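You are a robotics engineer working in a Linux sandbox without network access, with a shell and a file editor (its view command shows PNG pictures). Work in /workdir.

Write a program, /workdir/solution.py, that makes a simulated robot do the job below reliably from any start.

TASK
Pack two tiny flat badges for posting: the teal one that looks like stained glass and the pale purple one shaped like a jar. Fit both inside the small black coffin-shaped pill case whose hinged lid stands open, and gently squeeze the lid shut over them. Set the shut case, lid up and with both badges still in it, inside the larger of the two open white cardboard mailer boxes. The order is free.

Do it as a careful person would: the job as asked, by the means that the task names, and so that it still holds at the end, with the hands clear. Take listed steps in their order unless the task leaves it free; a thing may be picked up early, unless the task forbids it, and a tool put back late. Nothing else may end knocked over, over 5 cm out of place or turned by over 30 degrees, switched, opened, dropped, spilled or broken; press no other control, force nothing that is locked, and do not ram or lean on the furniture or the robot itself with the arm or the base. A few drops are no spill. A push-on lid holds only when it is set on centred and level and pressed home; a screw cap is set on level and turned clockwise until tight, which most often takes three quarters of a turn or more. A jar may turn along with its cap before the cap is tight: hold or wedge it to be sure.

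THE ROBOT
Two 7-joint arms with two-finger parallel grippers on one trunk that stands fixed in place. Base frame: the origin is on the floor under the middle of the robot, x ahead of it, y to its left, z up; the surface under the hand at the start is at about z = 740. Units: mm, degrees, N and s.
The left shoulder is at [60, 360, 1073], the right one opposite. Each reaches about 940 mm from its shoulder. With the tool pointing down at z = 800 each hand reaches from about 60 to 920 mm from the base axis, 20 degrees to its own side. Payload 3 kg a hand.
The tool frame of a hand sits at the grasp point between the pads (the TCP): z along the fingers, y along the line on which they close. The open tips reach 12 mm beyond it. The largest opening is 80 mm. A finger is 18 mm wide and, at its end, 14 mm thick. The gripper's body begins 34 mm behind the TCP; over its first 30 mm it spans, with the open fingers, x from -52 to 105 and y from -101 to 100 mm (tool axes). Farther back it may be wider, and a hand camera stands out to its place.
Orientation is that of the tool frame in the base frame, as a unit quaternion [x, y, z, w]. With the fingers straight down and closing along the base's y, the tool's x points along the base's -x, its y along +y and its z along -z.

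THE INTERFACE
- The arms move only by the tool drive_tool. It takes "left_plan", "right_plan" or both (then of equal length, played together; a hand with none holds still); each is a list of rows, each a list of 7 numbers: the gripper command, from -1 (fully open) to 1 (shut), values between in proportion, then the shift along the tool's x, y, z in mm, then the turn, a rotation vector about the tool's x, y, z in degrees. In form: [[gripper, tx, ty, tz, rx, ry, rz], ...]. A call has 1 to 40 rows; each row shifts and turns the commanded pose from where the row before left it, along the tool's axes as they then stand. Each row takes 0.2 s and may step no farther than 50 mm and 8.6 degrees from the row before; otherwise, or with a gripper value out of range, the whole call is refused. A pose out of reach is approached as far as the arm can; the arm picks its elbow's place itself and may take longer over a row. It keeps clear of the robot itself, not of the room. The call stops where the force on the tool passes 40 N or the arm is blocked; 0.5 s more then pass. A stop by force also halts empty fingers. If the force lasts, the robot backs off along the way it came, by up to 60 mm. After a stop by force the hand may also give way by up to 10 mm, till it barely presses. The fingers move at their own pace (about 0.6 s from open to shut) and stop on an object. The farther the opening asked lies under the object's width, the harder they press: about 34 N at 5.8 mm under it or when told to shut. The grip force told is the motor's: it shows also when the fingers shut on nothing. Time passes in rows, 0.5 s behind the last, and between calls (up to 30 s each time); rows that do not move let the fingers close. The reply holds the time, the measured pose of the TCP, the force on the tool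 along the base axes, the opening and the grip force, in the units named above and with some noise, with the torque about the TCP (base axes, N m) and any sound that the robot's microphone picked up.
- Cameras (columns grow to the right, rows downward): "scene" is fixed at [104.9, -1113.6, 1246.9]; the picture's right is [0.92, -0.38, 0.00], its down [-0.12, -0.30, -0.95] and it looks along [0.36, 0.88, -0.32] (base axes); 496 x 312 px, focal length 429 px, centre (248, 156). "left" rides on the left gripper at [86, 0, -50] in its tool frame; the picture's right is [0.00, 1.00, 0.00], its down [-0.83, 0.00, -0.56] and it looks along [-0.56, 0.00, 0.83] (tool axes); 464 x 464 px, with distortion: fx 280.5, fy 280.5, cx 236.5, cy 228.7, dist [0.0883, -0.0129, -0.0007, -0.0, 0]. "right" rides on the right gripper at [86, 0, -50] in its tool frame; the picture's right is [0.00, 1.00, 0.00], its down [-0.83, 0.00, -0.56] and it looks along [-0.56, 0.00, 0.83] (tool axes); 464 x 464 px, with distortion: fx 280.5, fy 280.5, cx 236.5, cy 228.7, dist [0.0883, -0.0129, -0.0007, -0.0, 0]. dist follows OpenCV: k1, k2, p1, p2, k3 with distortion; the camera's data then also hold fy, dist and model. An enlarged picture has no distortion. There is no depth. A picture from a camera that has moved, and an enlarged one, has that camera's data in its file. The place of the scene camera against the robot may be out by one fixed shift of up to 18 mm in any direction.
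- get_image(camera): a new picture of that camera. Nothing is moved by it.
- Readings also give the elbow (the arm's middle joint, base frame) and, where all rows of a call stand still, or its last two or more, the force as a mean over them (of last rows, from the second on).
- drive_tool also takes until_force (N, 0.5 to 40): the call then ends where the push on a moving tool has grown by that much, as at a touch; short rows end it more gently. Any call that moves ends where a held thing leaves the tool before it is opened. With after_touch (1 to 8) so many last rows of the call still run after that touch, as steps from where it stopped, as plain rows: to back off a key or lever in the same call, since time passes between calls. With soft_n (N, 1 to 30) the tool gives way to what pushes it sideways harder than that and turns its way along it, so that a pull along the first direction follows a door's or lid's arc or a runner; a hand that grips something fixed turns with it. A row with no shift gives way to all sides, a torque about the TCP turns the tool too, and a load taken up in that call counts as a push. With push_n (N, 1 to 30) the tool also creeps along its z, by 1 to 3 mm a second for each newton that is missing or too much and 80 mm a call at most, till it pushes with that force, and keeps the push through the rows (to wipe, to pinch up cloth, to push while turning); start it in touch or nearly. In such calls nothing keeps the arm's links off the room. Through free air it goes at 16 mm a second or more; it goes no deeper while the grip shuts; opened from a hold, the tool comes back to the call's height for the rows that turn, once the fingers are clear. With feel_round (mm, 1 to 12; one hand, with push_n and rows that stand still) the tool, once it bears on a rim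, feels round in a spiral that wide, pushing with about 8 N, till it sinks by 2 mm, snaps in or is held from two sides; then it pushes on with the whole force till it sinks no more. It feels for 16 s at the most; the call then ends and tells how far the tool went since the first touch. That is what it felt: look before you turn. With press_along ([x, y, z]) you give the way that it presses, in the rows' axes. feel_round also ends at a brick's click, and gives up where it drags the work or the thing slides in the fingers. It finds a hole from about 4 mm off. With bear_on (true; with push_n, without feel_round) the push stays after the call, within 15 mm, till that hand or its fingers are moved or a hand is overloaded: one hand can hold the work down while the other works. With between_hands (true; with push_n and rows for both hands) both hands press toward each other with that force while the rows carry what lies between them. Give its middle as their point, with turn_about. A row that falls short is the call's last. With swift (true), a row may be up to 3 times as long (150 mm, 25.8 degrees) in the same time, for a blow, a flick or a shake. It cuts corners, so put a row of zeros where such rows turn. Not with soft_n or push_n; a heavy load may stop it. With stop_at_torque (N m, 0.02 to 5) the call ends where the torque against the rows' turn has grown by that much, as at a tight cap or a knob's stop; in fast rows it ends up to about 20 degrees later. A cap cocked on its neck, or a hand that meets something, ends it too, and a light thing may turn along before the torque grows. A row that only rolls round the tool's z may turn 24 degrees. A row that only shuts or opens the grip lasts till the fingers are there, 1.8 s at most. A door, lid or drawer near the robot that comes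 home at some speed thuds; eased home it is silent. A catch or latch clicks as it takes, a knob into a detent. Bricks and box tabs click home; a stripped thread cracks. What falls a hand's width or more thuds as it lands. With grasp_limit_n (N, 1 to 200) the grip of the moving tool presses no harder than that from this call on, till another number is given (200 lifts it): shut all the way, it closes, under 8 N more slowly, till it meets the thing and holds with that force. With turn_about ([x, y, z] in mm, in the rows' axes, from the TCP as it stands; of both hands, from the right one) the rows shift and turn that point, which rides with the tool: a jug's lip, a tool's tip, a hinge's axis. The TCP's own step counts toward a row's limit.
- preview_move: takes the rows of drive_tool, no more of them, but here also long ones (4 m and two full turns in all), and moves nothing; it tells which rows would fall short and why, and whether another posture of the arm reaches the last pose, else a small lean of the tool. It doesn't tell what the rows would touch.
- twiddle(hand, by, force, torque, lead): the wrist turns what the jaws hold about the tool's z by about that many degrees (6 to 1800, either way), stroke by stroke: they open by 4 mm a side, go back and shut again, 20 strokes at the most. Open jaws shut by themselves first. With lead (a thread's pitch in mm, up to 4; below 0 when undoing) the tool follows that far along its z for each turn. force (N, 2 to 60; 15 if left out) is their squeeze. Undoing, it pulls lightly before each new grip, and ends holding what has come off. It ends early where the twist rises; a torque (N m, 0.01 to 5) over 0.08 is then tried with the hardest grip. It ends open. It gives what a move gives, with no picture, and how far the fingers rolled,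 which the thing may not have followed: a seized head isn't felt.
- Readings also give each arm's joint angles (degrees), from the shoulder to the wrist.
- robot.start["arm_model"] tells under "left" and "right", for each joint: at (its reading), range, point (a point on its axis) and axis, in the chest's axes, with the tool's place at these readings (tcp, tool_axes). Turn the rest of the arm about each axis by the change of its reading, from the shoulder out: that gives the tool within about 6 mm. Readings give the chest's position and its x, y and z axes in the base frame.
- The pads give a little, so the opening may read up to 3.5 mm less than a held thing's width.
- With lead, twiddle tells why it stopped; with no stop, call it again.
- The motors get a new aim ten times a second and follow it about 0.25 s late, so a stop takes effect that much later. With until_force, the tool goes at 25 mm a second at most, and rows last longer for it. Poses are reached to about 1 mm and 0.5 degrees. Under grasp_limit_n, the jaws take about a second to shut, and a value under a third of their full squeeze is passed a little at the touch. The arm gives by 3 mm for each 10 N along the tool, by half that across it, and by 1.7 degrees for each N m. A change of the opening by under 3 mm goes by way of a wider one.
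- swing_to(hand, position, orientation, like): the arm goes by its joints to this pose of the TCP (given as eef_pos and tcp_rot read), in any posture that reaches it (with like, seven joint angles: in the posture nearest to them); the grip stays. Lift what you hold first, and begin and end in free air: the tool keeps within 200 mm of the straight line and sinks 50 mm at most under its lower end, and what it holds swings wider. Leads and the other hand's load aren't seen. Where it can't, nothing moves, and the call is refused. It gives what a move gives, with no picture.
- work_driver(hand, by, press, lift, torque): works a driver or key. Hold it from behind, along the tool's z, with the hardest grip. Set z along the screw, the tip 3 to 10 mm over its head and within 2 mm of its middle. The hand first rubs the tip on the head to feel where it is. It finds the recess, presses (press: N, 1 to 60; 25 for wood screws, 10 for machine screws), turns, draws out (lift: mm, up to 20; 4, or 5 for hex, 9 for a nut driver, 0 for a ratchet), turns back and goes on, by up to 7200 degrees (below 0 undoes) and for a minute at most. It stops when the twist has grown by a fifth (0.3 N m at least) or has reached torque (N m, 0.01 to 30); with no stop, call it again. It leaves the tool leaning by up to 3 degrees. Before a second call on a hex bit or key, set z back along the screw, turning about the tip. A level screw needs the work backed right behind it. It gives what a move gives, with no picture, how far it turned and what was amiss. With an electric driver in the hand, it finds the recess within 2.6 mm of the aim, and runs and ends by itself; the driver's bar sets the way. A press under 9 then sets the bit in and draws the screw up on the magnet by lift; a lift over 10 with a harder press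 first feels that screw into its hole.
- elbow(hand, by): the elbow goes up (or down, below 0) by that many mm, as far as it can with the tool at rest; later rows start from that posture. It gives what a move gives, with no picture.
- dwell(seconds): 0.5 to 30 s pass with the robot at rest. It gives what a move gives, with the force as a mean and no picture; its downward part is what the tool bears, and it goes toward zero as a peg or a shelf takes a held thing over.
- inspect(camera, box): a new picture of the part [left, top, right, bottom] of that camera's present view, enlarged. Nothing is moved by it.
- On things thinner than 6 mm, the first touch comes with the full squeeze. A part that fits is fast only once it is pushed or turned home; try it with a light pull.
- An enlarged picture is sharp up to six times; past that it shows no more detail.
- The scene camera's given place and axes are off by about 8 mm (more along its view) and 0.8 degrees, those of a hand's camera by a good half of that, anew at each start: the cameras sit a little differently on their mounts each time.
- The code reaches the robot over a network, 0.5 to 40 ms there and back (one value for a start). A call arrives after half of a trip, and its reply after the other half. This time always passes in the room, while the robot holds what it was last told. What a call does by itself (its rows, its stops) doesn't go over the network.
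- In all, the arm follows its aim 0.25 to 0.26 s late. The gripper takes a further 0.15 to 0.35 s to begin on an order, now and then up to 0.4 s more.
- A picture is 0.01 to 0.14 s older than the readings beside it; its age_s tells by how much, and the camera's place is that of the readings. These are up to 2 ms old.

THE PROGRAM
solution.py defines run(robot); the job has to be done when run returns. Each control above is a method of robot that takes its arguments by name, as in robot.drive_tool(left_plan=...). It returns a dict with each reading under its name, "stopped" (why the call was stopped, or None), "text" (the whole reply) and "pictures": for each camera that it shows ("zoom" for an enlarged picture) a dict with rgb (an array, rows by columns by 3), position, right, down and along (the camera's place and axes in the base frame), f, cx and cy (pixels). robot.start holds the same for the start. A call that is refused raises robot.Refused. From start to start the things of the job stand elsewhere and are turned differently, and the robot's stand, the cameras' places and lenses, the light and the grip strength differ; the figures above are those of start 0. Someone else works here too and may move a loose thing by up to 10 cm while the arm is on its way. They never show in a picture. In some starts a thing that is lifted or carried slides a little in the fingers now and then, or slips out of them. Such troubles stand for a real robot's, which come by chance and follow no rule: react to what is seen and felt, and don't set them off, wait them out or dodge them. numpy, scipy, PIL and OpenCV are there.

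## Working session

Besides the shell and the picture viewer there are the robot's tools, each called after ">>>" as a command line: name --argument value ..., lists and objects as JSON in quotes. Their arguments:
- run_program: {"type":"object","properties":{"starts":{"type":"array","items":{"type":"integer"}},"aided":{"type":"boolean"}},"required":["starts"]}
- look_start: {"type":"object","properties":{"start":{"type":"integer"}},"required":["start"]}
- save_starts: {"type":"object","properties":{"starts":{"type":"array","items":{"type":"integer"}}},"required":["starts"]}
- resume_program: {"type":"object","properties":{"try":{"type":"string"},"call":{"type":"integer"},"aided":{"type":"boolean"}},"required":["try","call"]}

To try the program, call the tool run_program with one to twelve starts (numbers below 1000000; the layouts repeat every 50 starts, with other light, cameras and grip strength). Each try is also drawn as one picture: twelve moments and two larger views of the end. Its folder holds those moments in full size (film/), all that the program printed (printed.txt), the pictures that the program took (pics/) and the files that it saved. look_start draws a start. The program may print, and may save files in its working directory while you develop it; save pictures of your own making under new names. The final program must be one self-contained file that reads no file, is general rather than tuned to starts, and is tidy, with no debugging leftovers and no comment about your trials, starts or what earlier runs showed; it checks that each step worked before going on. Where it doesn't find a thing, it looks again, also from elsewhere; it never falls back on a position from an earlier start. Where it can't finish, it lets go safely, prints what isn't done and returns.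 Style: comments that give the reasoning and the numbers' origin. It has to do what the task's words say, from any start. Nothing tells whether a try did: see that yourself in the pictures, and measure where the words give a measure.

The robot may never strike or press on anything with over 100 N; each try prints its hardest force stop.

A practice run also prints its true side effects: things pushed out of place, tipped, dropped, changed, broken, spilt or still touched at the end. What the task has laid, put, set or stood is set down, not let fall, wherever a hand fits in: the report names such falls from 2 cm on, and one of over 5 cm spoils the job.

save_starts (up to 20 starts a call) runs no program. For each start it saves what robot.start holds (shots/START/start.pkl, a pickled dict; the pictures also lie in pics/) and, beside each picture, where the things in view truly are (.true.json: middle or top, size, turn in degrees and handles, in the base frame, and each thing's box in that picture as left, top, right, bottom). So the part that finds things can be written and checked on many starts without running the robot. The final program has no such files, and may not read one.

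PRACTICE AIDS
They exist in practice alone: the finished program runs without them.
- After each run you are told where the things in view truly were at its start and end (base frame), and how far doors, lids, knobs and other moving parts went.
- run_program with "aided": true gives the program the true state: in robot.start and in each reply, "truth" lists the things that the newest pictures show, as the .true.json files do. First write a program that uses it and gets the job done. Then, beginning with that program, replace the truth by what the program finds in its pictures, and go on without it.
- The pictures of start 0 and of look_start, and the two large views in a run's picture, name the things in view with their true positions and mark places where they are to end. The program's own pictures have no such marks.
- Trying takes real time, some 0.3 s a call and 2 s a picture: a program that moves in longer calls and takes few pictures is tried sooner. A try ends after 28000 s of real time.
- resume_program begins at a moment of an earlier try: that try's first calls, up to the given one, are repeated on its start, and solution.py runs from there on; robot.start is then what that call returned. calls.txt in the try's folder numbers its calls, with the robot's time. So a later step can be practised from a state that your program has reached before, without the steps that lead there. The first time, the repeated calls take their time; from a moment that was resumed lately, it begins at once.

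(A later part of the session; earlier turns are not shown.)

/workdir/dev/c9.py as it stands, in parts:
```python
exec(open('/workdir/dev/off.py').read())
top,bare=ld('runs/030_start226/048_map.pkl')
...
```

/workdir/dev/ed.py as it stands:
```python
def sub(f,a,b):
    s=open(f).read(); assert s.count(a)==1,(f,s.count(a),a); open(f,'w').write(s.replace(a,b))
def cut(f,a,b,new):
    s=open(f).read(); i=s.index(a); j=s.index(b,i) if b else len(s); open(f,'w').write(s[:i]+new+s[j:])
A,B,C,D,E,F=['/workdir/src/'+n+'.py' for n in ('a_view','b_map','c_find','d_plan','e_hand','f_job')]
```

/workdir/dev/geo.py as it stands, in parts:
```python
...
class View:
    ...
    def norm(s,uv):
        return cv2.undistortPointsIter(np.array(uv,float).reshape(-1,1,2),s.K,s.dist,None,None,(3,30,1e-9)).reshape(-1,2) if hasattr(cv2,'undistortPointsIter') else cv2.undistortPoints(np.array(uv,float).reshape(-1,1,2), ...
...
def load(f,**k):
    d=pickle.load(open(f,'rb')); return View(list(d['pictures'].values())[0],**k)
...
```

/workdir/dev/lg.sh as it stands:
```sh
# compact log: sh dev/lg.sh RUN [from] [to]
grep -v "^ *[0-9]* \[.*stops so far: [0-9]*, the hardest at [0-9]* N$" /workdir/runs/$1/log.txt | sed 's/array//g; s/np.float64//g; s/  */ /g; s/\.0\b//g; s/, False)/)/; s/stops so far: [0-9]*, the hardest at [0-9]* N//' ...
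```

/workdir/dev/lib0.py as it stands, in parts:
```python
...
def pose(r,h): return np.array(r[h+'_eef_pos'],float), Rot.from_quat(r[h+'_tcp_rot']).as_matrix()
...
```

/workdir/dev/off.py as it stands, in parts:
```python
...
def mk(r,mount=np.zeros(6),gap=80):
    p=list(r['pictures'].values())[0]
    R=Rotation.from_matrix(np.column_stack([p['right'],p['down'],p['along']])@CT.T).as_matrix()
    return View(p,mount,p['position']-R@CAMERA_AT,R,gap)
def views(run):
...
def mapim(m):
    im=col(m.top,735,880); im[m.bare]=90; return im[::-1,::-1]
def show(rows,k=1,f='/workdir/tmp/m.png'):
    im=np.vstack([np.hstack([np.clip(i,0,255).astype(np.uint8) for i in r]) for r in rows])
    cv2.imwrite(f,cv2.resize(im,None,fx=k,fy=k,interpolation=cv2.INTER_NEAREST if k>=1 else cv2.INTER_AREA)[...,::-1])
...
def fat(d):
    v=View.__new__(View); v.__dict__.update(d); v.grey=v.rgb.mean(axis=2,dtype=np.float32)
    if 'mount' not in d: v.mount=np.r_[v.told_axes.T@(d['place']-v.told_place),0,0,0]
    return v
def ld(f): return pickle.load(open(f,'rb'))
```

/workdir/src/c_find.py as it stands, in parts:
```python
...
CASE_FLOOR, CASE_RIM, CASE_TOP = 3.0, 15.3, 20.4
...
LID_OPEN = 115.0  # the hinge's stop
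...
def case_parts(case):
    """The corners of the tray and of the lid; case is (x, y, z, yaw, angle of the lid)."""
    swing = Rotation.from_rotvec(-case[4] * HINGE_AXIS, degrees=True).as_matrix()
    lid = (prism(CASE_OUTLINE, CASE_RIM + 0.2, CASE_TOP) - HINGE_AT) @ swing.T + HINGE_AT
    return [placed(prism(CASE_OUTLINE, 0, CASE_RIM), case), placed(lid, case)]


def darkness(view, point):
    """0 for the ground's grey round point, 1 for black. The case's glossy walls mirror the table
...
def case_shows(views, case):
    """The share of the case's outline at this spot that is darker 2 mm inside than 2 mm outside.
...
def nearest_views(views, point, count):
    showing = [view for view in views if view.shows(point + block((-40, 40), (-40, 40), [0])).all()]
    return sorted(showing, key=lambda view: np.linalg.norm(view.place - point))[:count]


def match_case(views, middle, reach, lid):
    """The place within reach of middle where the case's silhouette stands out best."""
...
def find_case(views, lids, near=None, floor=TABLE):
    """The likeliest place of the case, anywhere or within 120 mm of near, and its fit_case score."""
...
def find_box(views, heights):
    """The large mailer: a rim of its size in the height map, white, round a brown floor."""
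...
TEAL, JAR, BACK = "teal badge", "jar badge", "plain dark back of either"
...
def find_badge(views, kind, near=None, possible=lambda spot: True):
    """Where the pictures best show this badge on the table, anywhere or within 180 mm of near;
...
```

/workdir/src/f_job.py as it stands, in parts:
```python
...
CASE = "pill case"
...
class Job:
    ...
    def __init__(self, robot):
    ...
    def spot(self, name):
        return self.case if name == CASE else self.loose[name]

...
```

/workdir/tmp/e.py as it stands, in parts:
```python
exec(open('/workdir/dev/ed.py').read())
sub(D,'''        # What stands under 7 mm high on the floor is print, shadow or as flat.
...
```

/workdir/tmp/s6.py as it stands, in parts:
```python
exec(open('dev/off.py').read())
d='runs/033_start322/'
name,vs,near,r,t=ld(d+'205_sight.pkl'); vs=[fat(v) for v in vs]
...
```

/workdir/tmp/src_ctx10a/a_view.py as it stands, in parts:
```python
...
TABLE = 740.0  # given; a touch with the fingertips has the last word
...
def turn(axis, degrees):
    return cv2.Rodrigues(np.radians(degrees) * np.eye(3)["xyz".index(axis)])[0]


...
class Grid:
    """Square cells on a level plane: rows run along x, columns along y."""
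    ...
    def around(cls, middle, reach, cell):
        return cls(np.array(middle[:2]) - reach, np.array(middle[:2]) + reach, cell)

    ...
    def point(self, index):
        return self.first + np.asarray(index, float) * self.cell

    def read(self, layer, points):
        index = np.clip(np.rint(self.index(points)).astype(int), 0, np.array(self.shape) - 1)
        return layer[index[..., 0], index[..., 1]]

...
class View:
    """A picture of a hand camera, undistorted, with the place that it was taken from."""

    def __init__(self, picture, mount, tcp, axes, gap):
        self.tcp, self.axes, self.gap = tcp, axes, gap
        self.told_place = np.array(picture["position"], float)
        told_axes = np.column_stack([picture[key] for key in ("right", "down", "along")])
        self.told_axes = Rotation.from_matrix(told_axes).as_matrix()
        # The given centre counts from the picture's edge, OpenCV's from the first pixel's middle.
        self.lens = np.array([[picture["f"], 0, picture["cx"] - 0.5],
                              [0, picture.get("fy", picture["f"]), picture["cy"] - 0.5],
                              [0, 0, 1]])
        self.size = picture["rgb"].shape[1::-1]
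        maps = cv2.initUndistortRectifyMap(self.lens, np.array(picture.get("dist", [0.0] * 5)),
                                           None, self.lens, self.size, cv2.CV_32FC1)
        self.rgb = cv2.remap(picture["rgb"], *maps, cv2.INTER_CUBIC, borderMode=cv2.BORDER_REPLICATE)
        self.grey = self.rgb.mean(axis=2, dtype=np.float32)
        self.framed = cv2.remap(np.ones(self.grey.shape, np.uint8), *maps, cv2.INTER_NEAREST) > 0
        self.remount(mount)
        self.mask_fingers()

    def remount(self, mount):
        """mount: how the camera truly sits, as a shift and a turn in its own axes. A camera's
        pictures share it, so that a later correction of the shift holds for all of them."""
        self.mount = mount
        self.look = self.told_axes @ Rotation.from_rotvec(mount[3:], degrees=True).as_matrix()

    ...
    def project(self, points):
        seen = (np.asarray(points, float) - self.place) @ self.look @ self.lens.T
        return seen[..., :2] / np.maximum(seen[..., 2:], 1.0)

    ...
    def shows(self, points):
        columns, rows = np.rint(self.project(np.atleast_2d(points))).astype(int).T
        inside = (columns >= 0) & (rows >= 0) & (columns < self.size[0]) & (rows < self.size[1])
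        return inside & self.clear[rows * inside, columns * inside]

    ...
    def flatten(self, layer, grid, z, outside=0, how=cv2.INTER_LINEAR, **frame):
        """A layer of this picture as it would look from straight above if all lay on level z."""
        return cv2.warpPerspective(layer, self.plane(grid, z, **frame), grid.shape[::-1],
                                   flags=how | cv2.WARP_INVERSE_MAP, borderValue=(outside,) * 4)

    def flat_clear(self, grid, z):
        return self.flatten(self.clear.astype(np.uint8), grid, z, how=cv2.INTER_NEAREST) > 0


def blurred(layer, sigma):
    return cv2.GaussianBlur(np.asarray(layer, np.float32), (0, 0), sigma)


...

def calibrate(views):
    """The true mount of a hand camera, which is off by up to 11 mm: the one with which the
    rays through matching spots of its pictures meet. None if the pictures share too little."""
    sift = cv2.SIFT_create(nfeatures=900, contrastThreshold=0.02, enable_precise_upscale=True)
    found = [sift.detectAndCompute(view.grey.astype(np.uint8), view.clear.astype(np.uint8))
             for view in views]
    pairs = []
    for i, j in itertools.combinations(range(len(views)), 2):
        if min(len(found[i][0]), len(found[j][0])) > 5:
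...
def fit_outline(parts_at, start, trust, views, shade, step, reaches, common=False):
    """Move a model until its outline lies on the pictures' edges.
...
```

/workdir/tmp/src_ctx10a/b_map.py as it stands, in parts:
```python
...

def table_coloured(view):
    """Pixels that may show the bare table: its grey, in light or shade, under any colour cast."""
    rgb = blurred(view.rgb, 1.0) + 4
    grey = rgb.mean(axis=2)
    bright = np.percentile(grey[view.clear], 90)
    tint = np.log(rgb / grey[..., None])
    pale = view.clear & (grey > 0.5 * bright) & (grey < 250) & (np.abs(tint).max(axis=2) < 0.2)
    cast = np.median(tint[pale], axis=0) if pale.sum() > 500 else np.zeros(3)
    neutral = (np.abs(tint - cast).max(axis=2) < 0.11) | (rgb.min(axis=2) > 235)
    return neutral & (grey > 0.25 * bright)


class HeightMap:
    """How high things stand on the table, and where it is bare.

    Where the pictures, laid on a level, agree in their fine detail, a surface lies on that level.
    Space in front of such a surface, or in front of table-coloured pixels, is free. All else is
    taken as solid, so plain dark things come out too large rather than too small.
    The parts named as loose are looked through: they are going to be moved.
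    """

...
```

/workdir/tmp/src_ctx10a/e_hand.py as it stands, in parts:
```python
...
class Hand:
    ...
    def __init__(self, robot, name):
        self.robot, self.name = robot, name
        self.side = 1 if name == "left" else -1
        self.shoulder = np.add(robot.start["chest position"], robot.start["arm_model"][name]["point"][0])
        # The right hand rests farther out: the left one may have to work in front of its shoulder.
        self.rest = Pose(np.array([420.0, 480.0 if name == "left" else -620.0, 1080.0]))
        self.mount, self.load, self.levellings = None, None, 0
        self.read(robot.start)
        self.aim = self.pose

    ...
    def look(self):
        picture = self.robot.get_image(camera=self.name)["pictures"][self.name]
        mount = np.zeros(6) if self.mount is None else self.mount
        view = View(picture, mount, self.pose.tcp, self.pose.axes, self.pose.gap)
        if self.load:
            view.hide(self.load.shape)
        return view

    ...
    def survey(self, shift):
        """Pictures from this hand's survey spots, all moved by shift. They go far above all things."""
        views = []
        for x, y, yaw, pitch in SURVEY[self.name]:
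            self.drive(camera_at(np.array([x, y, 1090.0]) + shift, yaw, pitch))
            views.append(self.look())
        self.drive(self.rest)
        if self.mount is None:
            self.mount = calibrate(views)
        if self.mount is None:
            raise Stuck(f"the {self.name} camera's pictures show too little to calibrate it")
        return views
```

```bash
cd /workdir && cat > tmp/e1.py <<'E'
exec(open('/workdir/dev/ed.py').read())
sub(A,'''    def __init__(self, picture, mount, tcp, axes, gap):''','''    def __init__(self, picture, mount, gains, tcp, axes, gap):''')
sub(A,'''        self.grey = self.rgb.mean(axis=2, dtype=np.float32)
        self.framed''','''        self.balance(gains)
        self.framed''')
sub(A,'''    def remount(self, mount):''','''    def balance(self, gains):
        self.rgb = cv2.transform(self.rgb, np.diag(gains))
        self.grey = self.rgb.mean(axis=2, dtype=np.float32)

    def remount(self, mount):''')
sub(A,'''def calibrate(views):''','''def white_balance(views):
    """Gains for red, green and blue that take out a camera's colour cast, which can reach a half.
    Most of what is light in its pictures, short of glare, is the grey table."""
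    light = np.vstack([view.rgb[view.clear & (view.grey > np.median(view.grey))] for view in views])
    tints = np.log(light[light.max(axis=1) < 250] + 1.0)
    tints -= tints.mean(axis=1, keepdims=True)
    cast = np.median(tints, axis=0)
    cast = np.median(tints[np.abs(tints - cast).max(axis=1) < 0.1], axis=0)
    return np.exp(cast.max() - cast)


def calibrate(views):''')
sub(E,'''        self.mount, self.load, self.levellings = None, None, 0''','''        self.mount, self.gains, self.levellings, self.load = None, np.ones(3), 0, None''')
sub(E,'''View(picture, mount, self.pose.tcp''','''View(picture, mount, self.gains, self.pose.tcp''')
sub(E,'''        if self.mount is None:
            self.mount = calibrate(views)
''','''        if self.mount is None:
            gains = white_balance(views)
            self.gains = self.gains * gains
            for view in views:
                view.balance(gains)
            self.mount = calibrate(views)
''')
sub('/workdir/dev/off.py','View(p,mount,p[','View(p,mount,np.ones(3),p[')
E
python tmp/e1.py; cat > tmp/t1.py <<'E'
exec(open('/workdir/dev/off.py').read())
rows=[]
for f in sorted(glob.glob('runs/03[1-4]*/048_survey.pkl')):
    vs,loose=ld(f); top,bare=ld(f.replace('survey','map'))
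    if '350' in f: top,bare=ld('runs/034_start353/048_map.pkl'); bare=np.roll(bare,-25,axis=0)
    bare=ndimage.binary_erosion(bare,iterations=4)
    for side,part in (('L',vs[:10]),('R',vs[10:])):
        for extra in ((1,1,1),(0.66,0.87,1),(1,0.85,0.62)):
            V=[fat(d) for d in part]
            for v in V: v.balance(np.array(extra,float))
            g=white_balance(V)
            for v in V: v.balance(g)
            px=np.vstack([v.flatten(v.rgb,HeightMap.grid,TABLE)[bare&v.flat_clear(HeightMap.grid,TABLE)] for v in V])
            t=np.log(px+1.0); t-=t.mean(axis=1,keepdims=True); rows.append((np.abs(np.median(t,axis=0)).max(),f[5:17],side,extra,g))
rows.sort(key=lambda r:-r[0])
for r in rows[:6]: print(*r)
print(len(rows),np.median([r[0] for r in rows]))
E
python tmp/t1.py
```

```text
0.008667163958318014 034_start350 L (0.66, 0.87, 1) [2.31 1.33 1.  ]
0.007936601670878396 034_start351 L (1, 0.85, 0.62) [1.   1.16 1.66]
0.00727620125538575 034_start352 L (1, 0.85, 0.62) [1.   1.21 1.76]
0.007202995141861734 032_start310 L (1, 0.85, 0.62) [1.   1.19 1.73]
0.006779894745707615 031_start189 L (1, 0.85, 0.62) [1.   1.15 1.67]
0.006764468717367578 034_start357 L (1, 0.85, 0.62) [1.   1.19 1.71]
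240 0.002389242781517531
```

```bash
cd /workdir && cat > tmp/e1.py <<'E'
exec(open('/workdir/dev/ed.py').read())
cut(B,'def table_coloured','class HeightMap','''def table_coloured(view):
    """Pixels that may show the bare table: its grey, in light or shade, or glare."""
    rgb = blurred(view.rgb, 1.0) + 4
    grey = rgb.mean(axis=2)
    neutral = (np.abs(np.log(rgb / grey[..., None])).max(axis=2) < 0.11) | (rgb.min(axis=2) > 235)
    return neutral & (grey > 0.25 * np.percentile(grey[view.clear], 90))


''')
E
python tmp/e1.py; cat > tmp/t1.py <<'E'
exec(open('/workdir/dev/off.py').read())
rows=[]
for f in ['034_start350','033_start316','032_start308','028_start174']:
    vs,loose=ld(f'runs/{f}/048_survey.pkl'); top,bare=ld(f'runs/{f}/048_map.pkl'); V=[fat(d) for d in vs]
    for part in (V[:10],V[10:]):
        g=white_balance(part)
        for v in part: v.balance(g)
    c,s=find_case(V,[LID_OPEN]); print(f,c,s,find_badge(V,TEAL),find_badge(V,JAR))
    if '350' in f: loose+=case_parts(c)
    h=HeightMap(V,loose); print(find_box(V,h))
    rows.append([mapim(types.SimpleNamespace(top=top,bare=bare)),mapim(h)])
show([rows[0]+rows[1][1:],rows[2]+rows[1][:1]],1)
E
python tmp/t1.py
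```

```text
034_start350 [563.33 121.14 740.    -4.86 115.  ] 0.675 [ 461.5  -345.56  740.     28.61] [370.05 -83.57 740.   -72.51]
[ 699.83 -160.8   760.96   47.65]
033_start316 [555.66  70.09 740.    86.87 115.  ] 0.9834938101788171 [ 446.81 -322.47  740.    -75.96] [522.56 135.31 740.   -16.19]
[ 750.62 -160.09  760.68   47.82]
032_start308 [652.98 179.75 740.    32.06 115.  ] 0.9593267882187939 [ 488.42 -360.64  740.     33.24] [429.32  32.83 740.    80.78]
[ 800.89 -110.65  761.7    47.58]
028_start174 [606.98 122.06 740.    69.23 115.  ] 0.924731182795699 [ 381.53 -220.89  740.    -59.59] [544.61  74.93 740.    78.54]
[ 750.88 -160.78  761.66   47.8 ]
```

View /workdir/tmp/m.png

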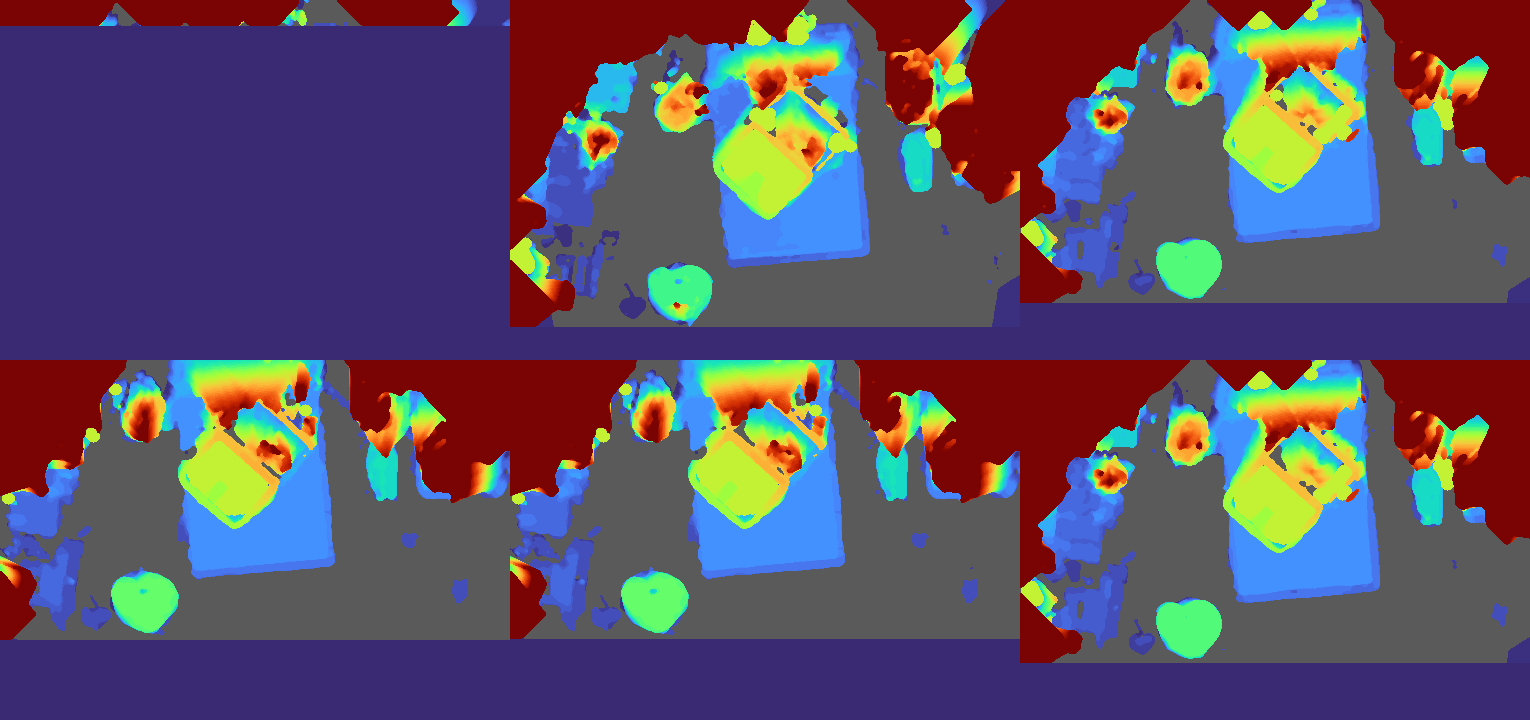

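```bash
cd /workdir && for f in runs/0[23]*/log.txt; do grep -v level $f | sed -n 2p | grep -H --label=$f None; done | cut -c1-200; ls runs/0[23]*/log.txt | wc -l; cat > tmp/t1.py <<'E'
exec(open('/workdir/dev/off.py').read())
# score of the first find with the mount as calibrated (before levelling), and with the height left free
import multiprocessing as mp
def one(f):
    vs,loose=ld(f); V=[fat(d) for d in vs]
    for part in (V[:10],V[10:]):
        g=white_balance(part)
        for v in part: v.balance(g)
        calibrate(part)
    c,s=find_case(V,[LID_OPEN]); close=nearest_views(V,c[:3],4)
    fit,sup=fit_outline(case_parts,c,(8,8,8,8,0),close,lambda v:darkness(v,c),0.1,(5,4,2.5,1.5))
    return f[5:17],round(s,2),round(fit[2]-740,1),round((sup+case_shows(close,fit))/2,2)
R=mp.Pool(2).map(one,sorted(glob.glob('runs/03[0-4]*/048_survey.pkl')))
for r in sorted(R,key=lambda r:r[1])[:12]: print(*r)
print(len(R))
E
time python tmp/t1.py
```

```text
runs/028_start211/log.txt:   [609.1  83.3 740.  342.3 115. ] {'teal badge': None, 'jar badge': array([ 338.6, -182.5,  740. ,   -3.5])} [ 700.7 -210.9  760.    47.7]
runs/034_start350/log.txt:   None {'teal badge': array([ 461.5, -345.5,  740. ,   28.2]), 'jar badge': array([370.1, -83.5, 740. , -72.7])} None
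86
034_start350 0.67 -4.9 0.84
032_start302 0.77 -0.8 0.77
034_start352 0.79 0.1 0.79
032_start300 0.81 -1.0 0.82
033_start319 0.82 -1.7 0.82
031_start276 0.83 -0.3 0.83
033_start320 0.83 0.1 0.83
033_start306 0.84 0.8 0.89
033_start318 0.85 0.9 0.86
034_start354 0.85 -1.2 0.85
030_start226 0.86 -0.7 0.86
032_start301 0.87 0.3 0.88
42
real	2m15.061s
user	4m5.587s
sys	0m4.333s
```

```bash
cd /workdir && for s in 351 352 353 354 355 356 357; do echo "== $s"; sh dev/lg.sh 034_start$s 1 900 | sed -n '/#### drop/,$p' | grep -v "level\|in box False" | cut -c1-165 | head -24; done
```

```text
== 351
#### drop ('pill case', -52.46061807628948, 93.31947771747558, 887, 12.572432602875836, 0)
#126 look_round pill case
 135 sight pill case None ([609, -103, 786], -48, 35, -0)
#135 survey
 183 box (([ 946. , -125.1, 762. , 87.9]), (0.43010752688172044))
 [601.8 -97.5 776. 310. 0. ] {} [ 698.4 -209.6 776.9 227.6]
 drag None
 drag None
#183 lift_case
 !! no hand has room at the pill case
#183 survey
 [601.8 -97.5 776. 310. 0. ] {} None
#231 survey
 [601.8 -97.5 776. 310. 0. ] {} None
#279 survey
 327 box (([1045.4, -97.2, 655. , 87.9]), (0.53125))
 [601.8 -97.5 776. 310. 0. ] {} [1045.4 -97.2 655. 267.9]
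== 352
#### drop ('pill case', -33.467376730982274, 76.57967217213474, 887, -59.5300934674206, 0)
#140 look_round pill case
 149 sight pill case None ([681, -73, 784], 157, 36, -0)
#149 survey
 None {} None
#197 survey
 None {} None
#245 survey
 293 box (([ 774. , -197.4, 769. , 141.5]), (0.2413793103448276))
 None {} None
#293 survey
 None {} None
== 353
#### drop ('pill case', -64.67013489643371, 80.79123506870496, 887, 58.93836526992058, 0)
#171 look_round pill case
 180 sight pill case None ([675, -65, 801], 47, 35, -0)
#180 survey
 None {} None
#228 survey
 None {} None
#276 survey
 None {} None
#324 survey
 None {} None
== 354
#### drop ('pill case', -76.56339584022713, 123.47575940978336, 887, -45.84062013740402, 0)
#172 look_round pill case
 181 sight pill case [562.4 29.1 740. 318.2 0. ] 0.65 ([564, 25, 759], -32, 17, -0)
 drag ('right', 165, 0, 0, 0, ([514.4, 77.1, 740. , 318.2, 0. ]), ([-0., 0.]))
#181 slide_case right
 184 sight pill case [559.2 30.1 740. 315.3 0. ] 0.56 ([564, 25, 759], -32, 17, -0)
 187 [561.9, 33.7, 786.9] 0.2 stopped in row 6 (righ..touch
 !! the right hand met something at [562. 34. 787.]
#187 look_round pill case
 198 sight pill case None ([564, 26, 759], -34, 17, -0)
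#198 survey
 [563.2 30.1 746. 320. 0. ] {} [ 700.8 -162.1 759.8 47.6]
 drag ('right', 0, 0, 0, 0, ([547.2, 70.1, 740. , 320. , 0. ]), ([-0., 0.]))
#246 slide_case right
 252 [565, 33.1, 787.7] 0.1 stopped in row 13 (rig..touch
 !! the right hand did not get to [549. 74. 788.]
#253 look_round pill case
 264 sight pill case [557.1 52.9 740. 312.8 0. ] 0.84 ([557, 52, 748], -40, 0, -0)
 drag ('right', 45, 0, 0, 0, ([541.1, 68.9, 740. , 312.8, 0. ]), ([-0., 0.]))
#264 slide_case right
 269 sight pill case [556.2 52.3 740. 312.8 0. ] 0.93 ([557, 52, 748], -40, 0, -0)
 273 [557.6, 55.9, 774.4] 0 stopped in row 10 (rig..touch
 277 sight pill case [543.5 69.6 740. 312.7 0. ] 0.93 ([544, 69, 748], -40, 0, -0)
#277 lift_case
== 355
#### drop ('pill case', -41.01861104387235, 86.64698501429976, 887, 45.07403038572612, 0)
 276 [615.9, -21.6, 869.7] 0 stopped in row 9 (right hand): the held thing left the tool; the commanded pose is now the measured one
#276 look_round pill case
 285 sight pill case [543.6 65.9 740. 345.8 0. ] 0.86 ([545, 67, 748], -8, 0, -0)
 drag ('right', 0, 0, 0, 0, ([543.6, 81.9, 740. , 345.8, 0. ]), ([0., 0.]))
#285 slide_case right
 288 sight pill case [543.2 66.3 740. 345.7 0. ] 0.96 ([545, 67, 748], -8, 0, -0)
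 292 [543.7, 70.5, 774.4] 0.3 stopped in row 6 (righ..touch
 296 sight pill case [542.8 81.5 740. 346.1 0. ] 1 ([544, 82, 748], -7, 0, -0)
#296 lift_case
 way right 81 0 0 58 16
 299 sight pill case [542.7 81.6 740. 346.2 0. ] 0.92 ([544, 82, 748], -7, 0, -0)
 grip [542.9 86.4 763.1] 40
#305 stow_case right
 306 [542.2, 87.4, 833.5] 0 stopped in row 3 (right hand): the held thing left the tool; the commanded pose is now the measured one
 !! the pill case slipped out of the fingers
#306 look_round pill case
 317 sight pill case [539. 89.7 740. 350.5 0. ] 0.9 ([540, 89, 748], -3, 0, -0)
#317 lift_case
 way right 81 0 0 58 14
 322 sight pill case [538.9 88.4 740. 350.1 0. ] 0.88 ([540, 89, 748], -3, 0, -0)
 grip [538.2 93.9 763. ] 39.9
#328 stow_case right
 332 box (([ 699.9, -161.1, 760.8, 47.8]), (0.7972972972972973))
== 356
#### drop ('pill case', -14.296035199885925, 82.5110708305484, 887, -25.70963617353072, 0)
#156 look_round pill case
 165 sight pill case None ([624, 15, 786], -48, 36, -0)
#165 survey
 213 box (([918.8, -42.7, 790.8, 87.8]), (0.4235294117647059))
 213 box (([943.9, -62.6, 761.9, 87.7]), (0.3977272727272727))
 None {} None
#213 survey
 None {} None
#261 survey
 309 box (([932.7, -57. , 772.8, 87.8]), (0.5568181818181818))
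 None {} [932.7 -57. 772.8 87.8]
#309 survey
 357 box (([933. , -63. , 774.5, 87.7]), (0.42696629213483145))
 None {} None
== 357
#### drop ('pill case', -78.0692704346143, 174.2530730171443, 887, -42.37192828430304, 0)
#148 look_round pill case
 157 sight pill case [683.9 31.6 740. 246.2 0. ] 0.53 ([679, 24, 760], 147, 90, 0.1)
#157 lift_case
 way right 81 0 0 58 24
 160 sight pill case None ([679, 24, 760], 147, 90, 0.1)
 !! the pill case is not where it was
#160 look_round pill case
 171 sight pill case None ([679, 24, 760], 147, 90, 0.1)
#171 survey
 None {} [ 800.2 -210.9 760.9 48.1]
#219 survey
 267 box (([ 837.2, -210. , 760. , 137.8]), (0.4594594594594595))
 None {} [ 800.4 -211.1 761.1 47.8]
#267 survey
 315 box (([ 800.2, -211.3, 759.7, 47.8]), (1))
 315 box (([ 835.7, -212.3, 765.9, 137.8]), (0.46788990825688076))
 None {} [ 800.2 -211.3 759.7 47.8]
#315 survey
 None {} [ 800.2 -210.6 760.4 48.1]
```

```bash
cd /workdir && cat > tmp/t1.py <<'E'
exec(open('/workdir/dev/off.py').read())
ims=[];maps=[]
for s in (351,352,353,354,356,357):
    fs=sorted(glob.glob(f'runs/034_start{s}/*_sight.pkl'))
    f=[f for f in fs if (d:=ld(f))[0]==CASE and len(d[1])==3][0]
    name,vs,near,r,t=ld(f); vs=[fat(v) for v in vs]; print(s,f,t)
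    row=[]
    for v in vs[:2]:
        u=v.project(np.array(t[0])); row.append(cv2.resize(cv2.getRectSubPix(v.rgb,(200,200),tuple(map(float,u))),(260,260),interpolation=cv2.INTER_CUBIC))
    ims.append(row)
show([[r[0] for r in ims],[r[1] for r in ims]])
E
python tmp/t1.py
```

```text
351 runs/034_start351/135_sight.pkl ([609.0, -103.0, 786.0], -48.0, 35, -0.0)
352 runs/034_start352/149_sight.pkl ([681.0, -73.0, 784.0], 157.0, 36, -0.0)
353 runs/034_start353/180_sight.pkl ([675.0, -65.0, 801.0], 47.0, 35, -0.0)
354 runs/034_start354/181_sight.pkl ([564.0, 25.0, 759.0], -32.0, 17, -0.0)
356 runs/034_start356/165_sight.pkl ([624.0, 15.0, 786.0], -48.0, 36, -0.0)
357 runs/034_start357/157_sight.pkl ([679.0, 24.0, 760.0], 147.0, 90, 0.1)
```

View /workdir/tmp/m.png

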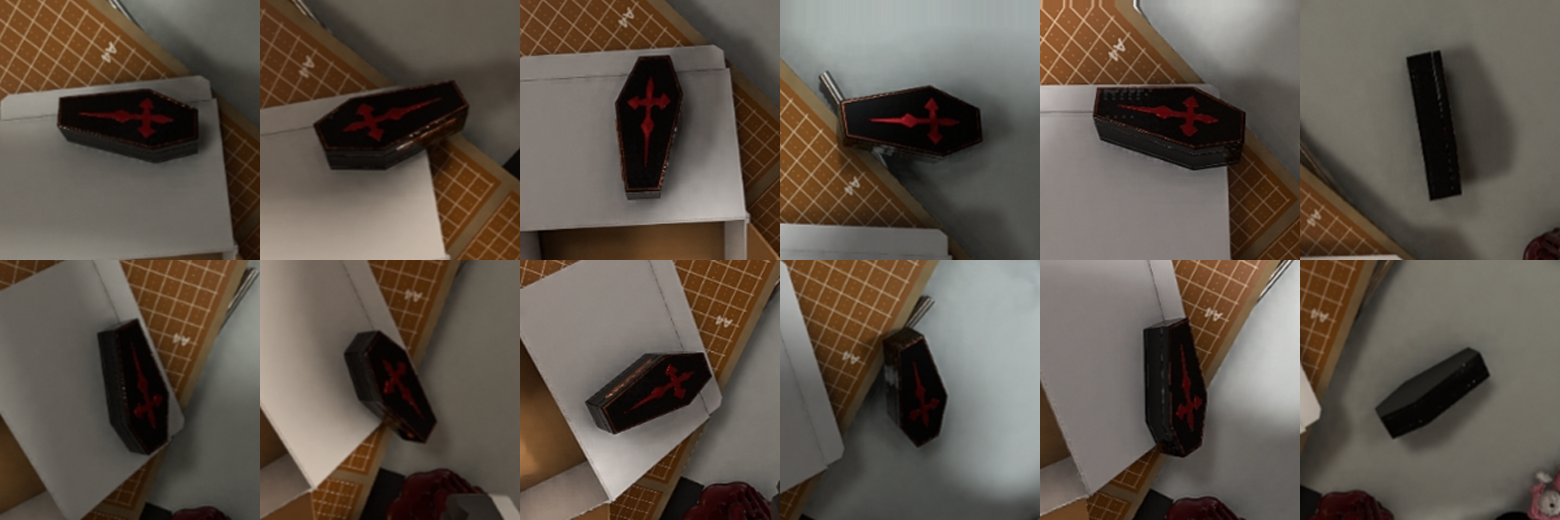

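```bash
cd /workdir && cat > tmp/t1.py <<'E'
exec(open('/workdir/dev/off.py').read())
import multiprocessing as mp
def placed(points, spot):
    axes = turn("z", spot[3])
    if len(spot) > 5: axes = axes @ turn("y", spot[5]) @ turn("x", spot[6])
    return np.asarray(points, float) @ axes.T + spot[:3]
def patches(views, near, floor):
    grid = Grid.around(near, 150, 2.0)
    total, count = 0, 0
    for view in views:
        clear = view.flat_clear(grid, floor + CASE_RIM)
        layer = -np.log(view.grey + 20)
        total = total + clear * view.flatten(layer - np.median(layer[view.clear]), grid, floor + CASE_RIM)
        count = count + clear
    dark = total / np.maximum(count, 1)
    patch = (blurred(dark, 6) - blurred(dark, 20)) * (count >= min(3, len(views)))
    peaks = np.argwhere((patch == ndimage.maximum_filter(patch, 25)) & (patch > 0.1))
    return [np.r_[grid.point(p), floor] for p in sorted(peaks, key=lambda p: -patch[tuple(p)])[:3]]
def find(views,near):
    fits=[]
    for floor in TABLE+np.array([10,35,60]):
        for middle in patches(views,near,floor):
            close=nearest_views(views,middle,5)
            if not close: continue
            g=match_case(close,middle,44,0)
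            for flip in (0,180):
                guess=np.r_[g+[0,0,0,flip,0],0,0]
                c,sup=fit_outline(case_parts,guess,(8,8,12,8,0,20,20),close,lambda v:darkness(v,guess),0.1,(14,9,5,3,1.5))
                fits.append(((sup+case_shows(close,c))/2,*c))
    fits=np.array(sorted(fits,reverse=True)); return fits
def one(a):
    run,n,m=a
    name,vs,near,r,t=ld(f'runs/{run}/{n}_sight.pkl'); vs=[fat(v) for v in vs]; out=f'{run} {t} {near[:2]}\n'
    for V in (vs,[fat(v) for v in ld(f'runs/{run}/{m}_survey.pkl')[0]]):
        t0=time.time(); f=find(V,near); far=f[np.linalg.norm(f[:,1:3]-t[0][:2],axis=1)>40]
        out+=f'   {f[0]} 2nd {f[1,0]:.2f} other {far[0,:4] if len(far) else 0} {time.time()-t0:.0f}s\n'
    return out
print(*mp.Pool(2).map(one,[('033_start322',205,253),('034_start351',135,183),('034_start352',149,197),('034_start353',180,228),('034_start354',198,246),('034_start356',165,213),('034_start357',171,219)]))
E
python tmp/t1.py
```

```text
033_start322 ([655.0, 38.0, 759.0], -163.0, 13, -0.0) [695.2 -53.8]
   [  0.64 653.    43.47 742.33 189.16   0.    -6.73  19.25] 2nd 0.57 other [   0.53  696.93 -150.61  818.85] 3s
   [  0.69 657.25  37.36 749.56 191.77   0.     1.9   11.33] 2nd 0.67 other [  0.41 878.03  -4.36 745.8 ] 4s
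 034_start351 ([609.0, -103.0, 786.0], -48.0, 35, -0.0) [ 647.8 -117.5]
   [  0.87 604.91 -96.61 777.66 310.42   0.    28.39   4.67] 2nd 0.87 other [   0.58  641.34 -194.51  812.47] 3s
   [   0.86  611.   -104.91  778.25  304.05    0.    -31.98    7.99] 2nd 0.83 other [  0.36 826.97 -53.6  747.16] 4s
 034_start352 ([681.0, -73.0, 784.0], 157.0, 36, -0.0) [ 716.  -134.3]
   [  0.95 684.7  -75.31 775.63 148.16   0.    33.79   4.85] 2nd 0.95 other [   0.67  860.78 -259.    794.94] 3s
   [  0.86 684.82 -75.89 777.9  146.89   0.    33.49   3.48] 2nd 0.64 other [   0.44  870.63 -299.23  841.8 ] 4s
 034_start353 ([675.0, -65.0, 801.0], 47.0, 35, -0.0) [686.1 -78.6]
   [  0.94 677.54 -68.28 793.62  42.43   0.    -5.1  -34.16] 2nd 0.93 other [   0.44  691.04 -146.65  817.1 ] 2s
   [  0.9  677.69 -68.59 794.53  42.36   0.    -4.83 -34.3 ] 2nd 0.90 other [  0.44 869.85  -2.29 747.73] 4s
 034_start354 ([564.0, 26.0, 759.0], -34.0, 17, -0.0) [559.18  30.06]
   [  0.57 559.47  25.48 762.36 317.5    0.     7.37 -20.67] 2nd 0.56 other [  0.37 730.07  59.07 742.39] 1s
   [  0.67 563.24  24.36 749.94 320.05   0.    -9.14 -12.2 ] 2nd 0.60 other [  0.44 406.13 112.2  757.29] 5s
 034_start356 ([624.0, 15.0, 786.0], -48.0, 36, -0.0) [686.1 -28.5]
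   [  0.92 626.74  12.39 778.99 304.35   0.   -33.38   8.13] 2nd 0.62 other [  0.42 725.93 103.16 760.83] 3s
   [  0.76 620.56  21.17 778.71 312.08   0.    25.42   7.34] 2nd 0.76 other [  0.5  818.77  46.32 750.29] 5s
 034_start357 ([679.0, 24.0, 760.0], 147.0, 90, 0.1) [683.85  31.63]
   [  0.7  566.83  61.73 825.34 162.25   0.     4.46 -38.85] 2nd 0.67 other [  0.7  566.83  61.73 825.34] 2s
   [  0.6  680.31  21.45 750.36 231.97   0.   -27.09  12.74] 2nd 0.59 other [  0.42 772.86 177.96 751.57] 4s
```

```bash
cd /workdir && python - <<'E'
s=open('tmp/t1.py').read()
s=s.replace("""            for flip in (0,180):
                guess=np.r_[g+[0,0,0,flip,0],0,0]
""","""            for flip,(p,r) in itertools.product((0,180),((25,0),(-25,0),(0,15),(0,-15))):
                guess=np.r_[g+[0,0,0,flip,0],p,r]
""").replace("fits.append(((sup+case_shows(close,c))/2,*c))","fits.append(((sup+cross(close,c))/2,*c,sup,cross(close,c)))")
s=s.replace("def find(views,near):","""CROSS=np.vstack([np.linspace((-1,22,CASE_TOP),(0,-12,CASE_TOP),12),np.linspace((-11,11,CASE_TOP),(10,13.5,CASE_TOP),8)])
def cross(views,case):
    P=placed(CROSS,case); out=[]
    for v in views:
        r,g,b=cv2.remap(v.rgb,np.float32([v.project(P)]),None,cv2.INTER_LINEAR)[0].T+15.0
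        out+=list(((r>1.6*g)&(b>0.75*g))[v.shows(P)])
    return np.mean(out) if out else 0
def find(views,near):""").replace("2nd {f[1,0]:.2f}","2nd {f[(np.abs(f[:,6:8]-f[0,6:8]).max(axis=1)>12)][0,0]:.2f}")
open('tmp/t1.py','w').write(s)
E
python tmp/t1.py
```

```text
033_start322 ([655.0, 38.0, 759.0], -163.0, 13, -0.0) [695.2 -53.8]
   [  0.72 653.66  44.85 738.83 189.6    0.    -1.78  17.89   0.59   0.85] 2nd 0.48 other [  0.29 631.5    1.63 788.73] 8s
   [  0.82 657.25  37.34 749.61 191.76   0.     1.83  11.37   0.66   0.98] 2nd 0.65 other [  0.65 781.45 103.32 746.66] 12s
 034_start351 ([609.0, -103.0, 786.0], -48.0, 35, -0.0) [ 647.8 -117.5]
   [   0.99  611.37 -104.81  777.92  303.99    0.    -32.78    7.84    0.97    1.  ] 2nd 0.71 other [  0.71 738.49  23.14 793.91] 8s
   [   0.87  611.17 -105.07  778.53  303.69    0.    -33.3     8.24    0.92    0.82] 2nd 0.68 other [  0.61 717.4   39.69 763.  ] 12s
 034_start352 ([681.0, -73.0, 784.0], 157.0, 36, -0.0) [ 716.  -134.3]
   [  0.97 684.71 -75.31 775.63 148.17   0.    33.83   4.87   0.94   1.  ] 2nd 0.63 other [  0.58 777.18  -9.99 811.43] 9s
   [  0.88 684.47 -75.64 776.86 147.9    0.    31.67   4.7    0.76   1.  ] 2nd 0.66 other [  0.66 765.15  47.5  757.43] 11s
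 034_start353 ([675.0, -65.0, 801.0], 47.0, 35, -0.0) [686.1 -78.6]
   [  0.96 677.53 -68.29 793.63  42.41   0.    -5.06 -34.15   0.92   1.  ] 2nd 0.58 other [   0.23  695.25 -152.7   837.89] 5s
   [  0.92 677.69 -68.59 794.54  42.36   0.    -4.83 -34.31   0.85   1.  ] 2nd 0.63 other [  0.63 781.11 100.79 747.78] 12s
 034_start354 ([564.0, 26.0, 759.0], -34.0, 17, -0.0) [559.18  30.06]
   [  0.8  564.94  22.72 755.42 324.44   0.   -19.41 -19.85   0.6    1.  ] 2nd 0.71 other [  0.52 730.9   56.05 735.69] 4s
   [  0.82 564.23  23.79 749.16 320.6    0.   -13.83 -10.85   0.68   0.95] 2nd 0.74 other [  0.61 722.04 103.43 752.2 ] 12s
 034_start356 ([624.0, 15.0, 786.0], -48.0, 36, -0.0) [686.1 -28.5]
   [  0.94 626.74  12.39 779.   304.34   0.   -33.4    8.12   0.91   0.97] 2nd 0.65 other [  0.65 733.69 108.19 750.74] 8s
   [  0.86 626.52  13.27 777.79 303.64   0.   -31.74   9.63   0.83   0.89] 2nd 0.65 other [  0.65 770.18 121.16 812.15] 12s
 034_start357 ([679.0, 24.0, 760.0], 147.0, 90, 0.1) [683.85  31.63]
   [  0.82 596.97  74.89 871.7  265.2    0.    17.35  43.89   0.65   1.  ] 2nd 0.70 other [  0.82 596.97  74.89 871.7 ] 7s
   [  0.65 821.72  50.33 740.38 297.33   0.     3.42 -24.04   0.33   0.98] 2nd 0.65 other [  0.65 821.72  50.33 740.38] 12s
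```

View /workdir/runs/034_start354/film.png

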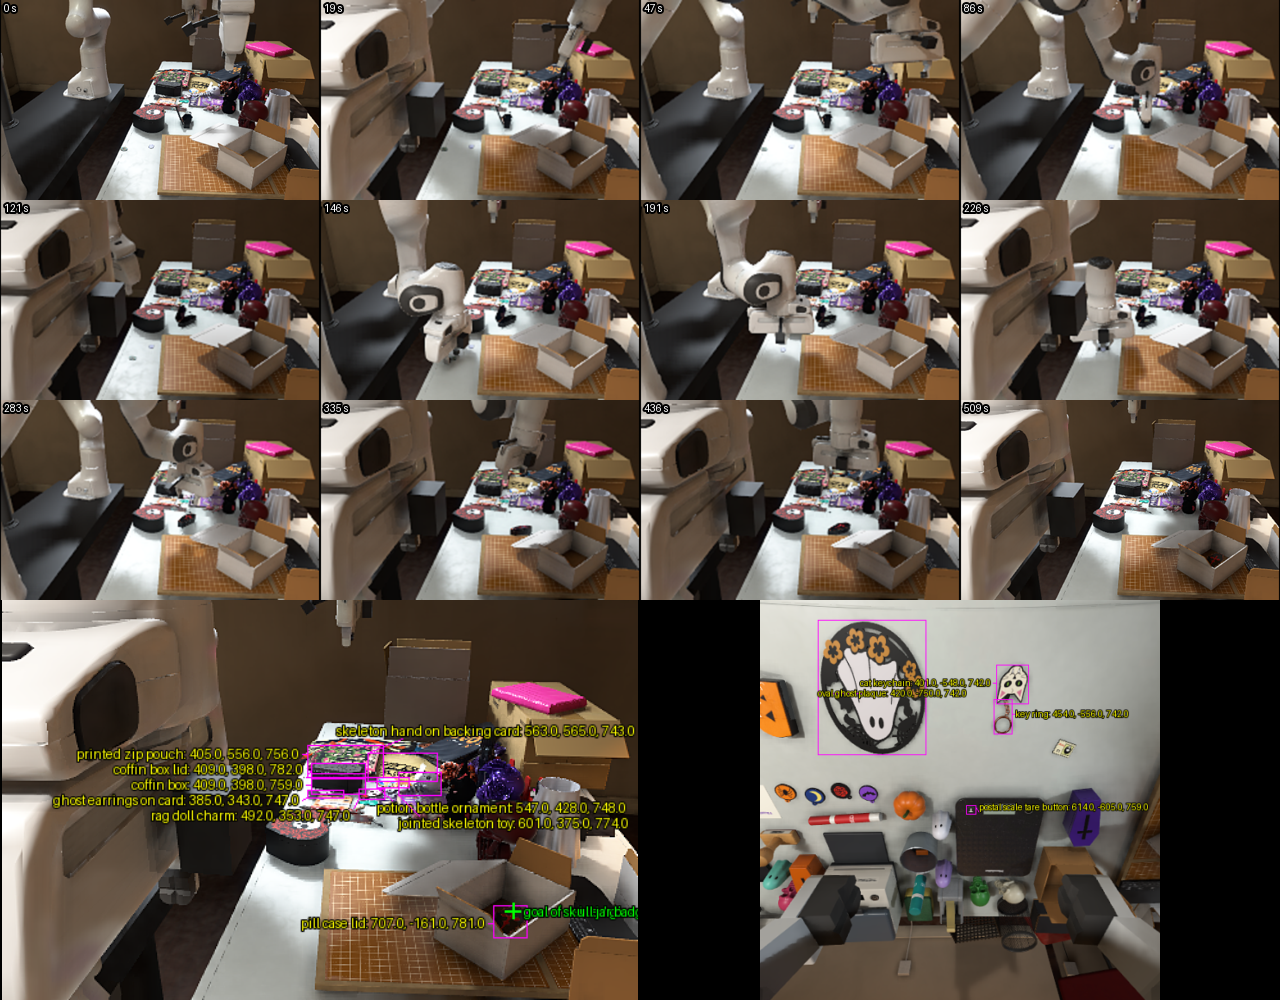

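```bash
cd /workdir && python - <<'E'
import json,glob
seen={}
for f in glob.glob('shots/*/pics/*.true.json')+glob.glob('start0/pics/*.true.json'):
    d=json.load(open(f)); d=d if isinstance(d,list) else d.get('things',d.get('truth',d))
    for e in d:
        if 'mailer' in e['name'] or 'rod' in e['name']: seen.setdefault(e['name'],(f[:10],{k:v for k,v in e.items() if k in('centre','top','now','size')}))
for k,v in seen.items(): print(k,v)
E
sed -n '250,254p' runs/034_start354/moves.txt | cut -c1-100 >/dev/null; grep -E "^(25[0-4]) " runs/034_start354/moves.txt | cut -c1-250
```

```text
large white mailer box ('shots/3/pi', {'top': [750.0, -160.0, 762.0], 'size': [146.0, 94.0]})
right dust flap of the large white mailer box ('shots/3/pi', {'centre': [687.0, -227.0, 844.0], 'now': 125.0})
tuck of the brown mailer box ('shots/3/pi', {'centre': [845.0, -334.0, 884.0], 'now': 78.0})
lid of the large white mailer box ('shots/3/pi', {'centre': [672.0, -90.0, 817.0], 'now': 192.4})
right dust flap of the brown mailer box ('shots/3/pi', {'centre': [778.0, -396.0, 810.0], 'now': 96.0})
lid of the brown mailer box ('shots/3/pi', {'centre': [845.0, -344.0, 834.0], 'now': 104.0})
tuck of the large white mailer box ('shots/3/pi', {'centre': [628.0, -49.0, 806.0], 'now': 86.0})
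left dust flap of the large white mailer box ('shots/3/pi', {'centre': [804.0, -98.0, 848.0], 'now': 96.0})
steel rod ('shots/25/p', {'centre': [549.0, -2.0, 744.0], 'size': [20.0, 99.0, 8.0]})
251 418.8 r 5 [564.7, 33.4, 790.6] 0.1 0.2 [-0.3, -0.6, 0.5]
252 422.0 r 40 [565.0, 33.1, 787.7] 0.1 0.4 [0.4, 0.4, 1.5] stopped in row 13 (rig..touch
253 426.1 r 18 [549.6, 73.0, 774.1] 0.1 0.2 [-0.1, -2.0, 4.3]
254 430.8 r 20 [425.5, -621.4, 1076.9] 79.4 0.1 [1.3, 0.4, 0.7]
```

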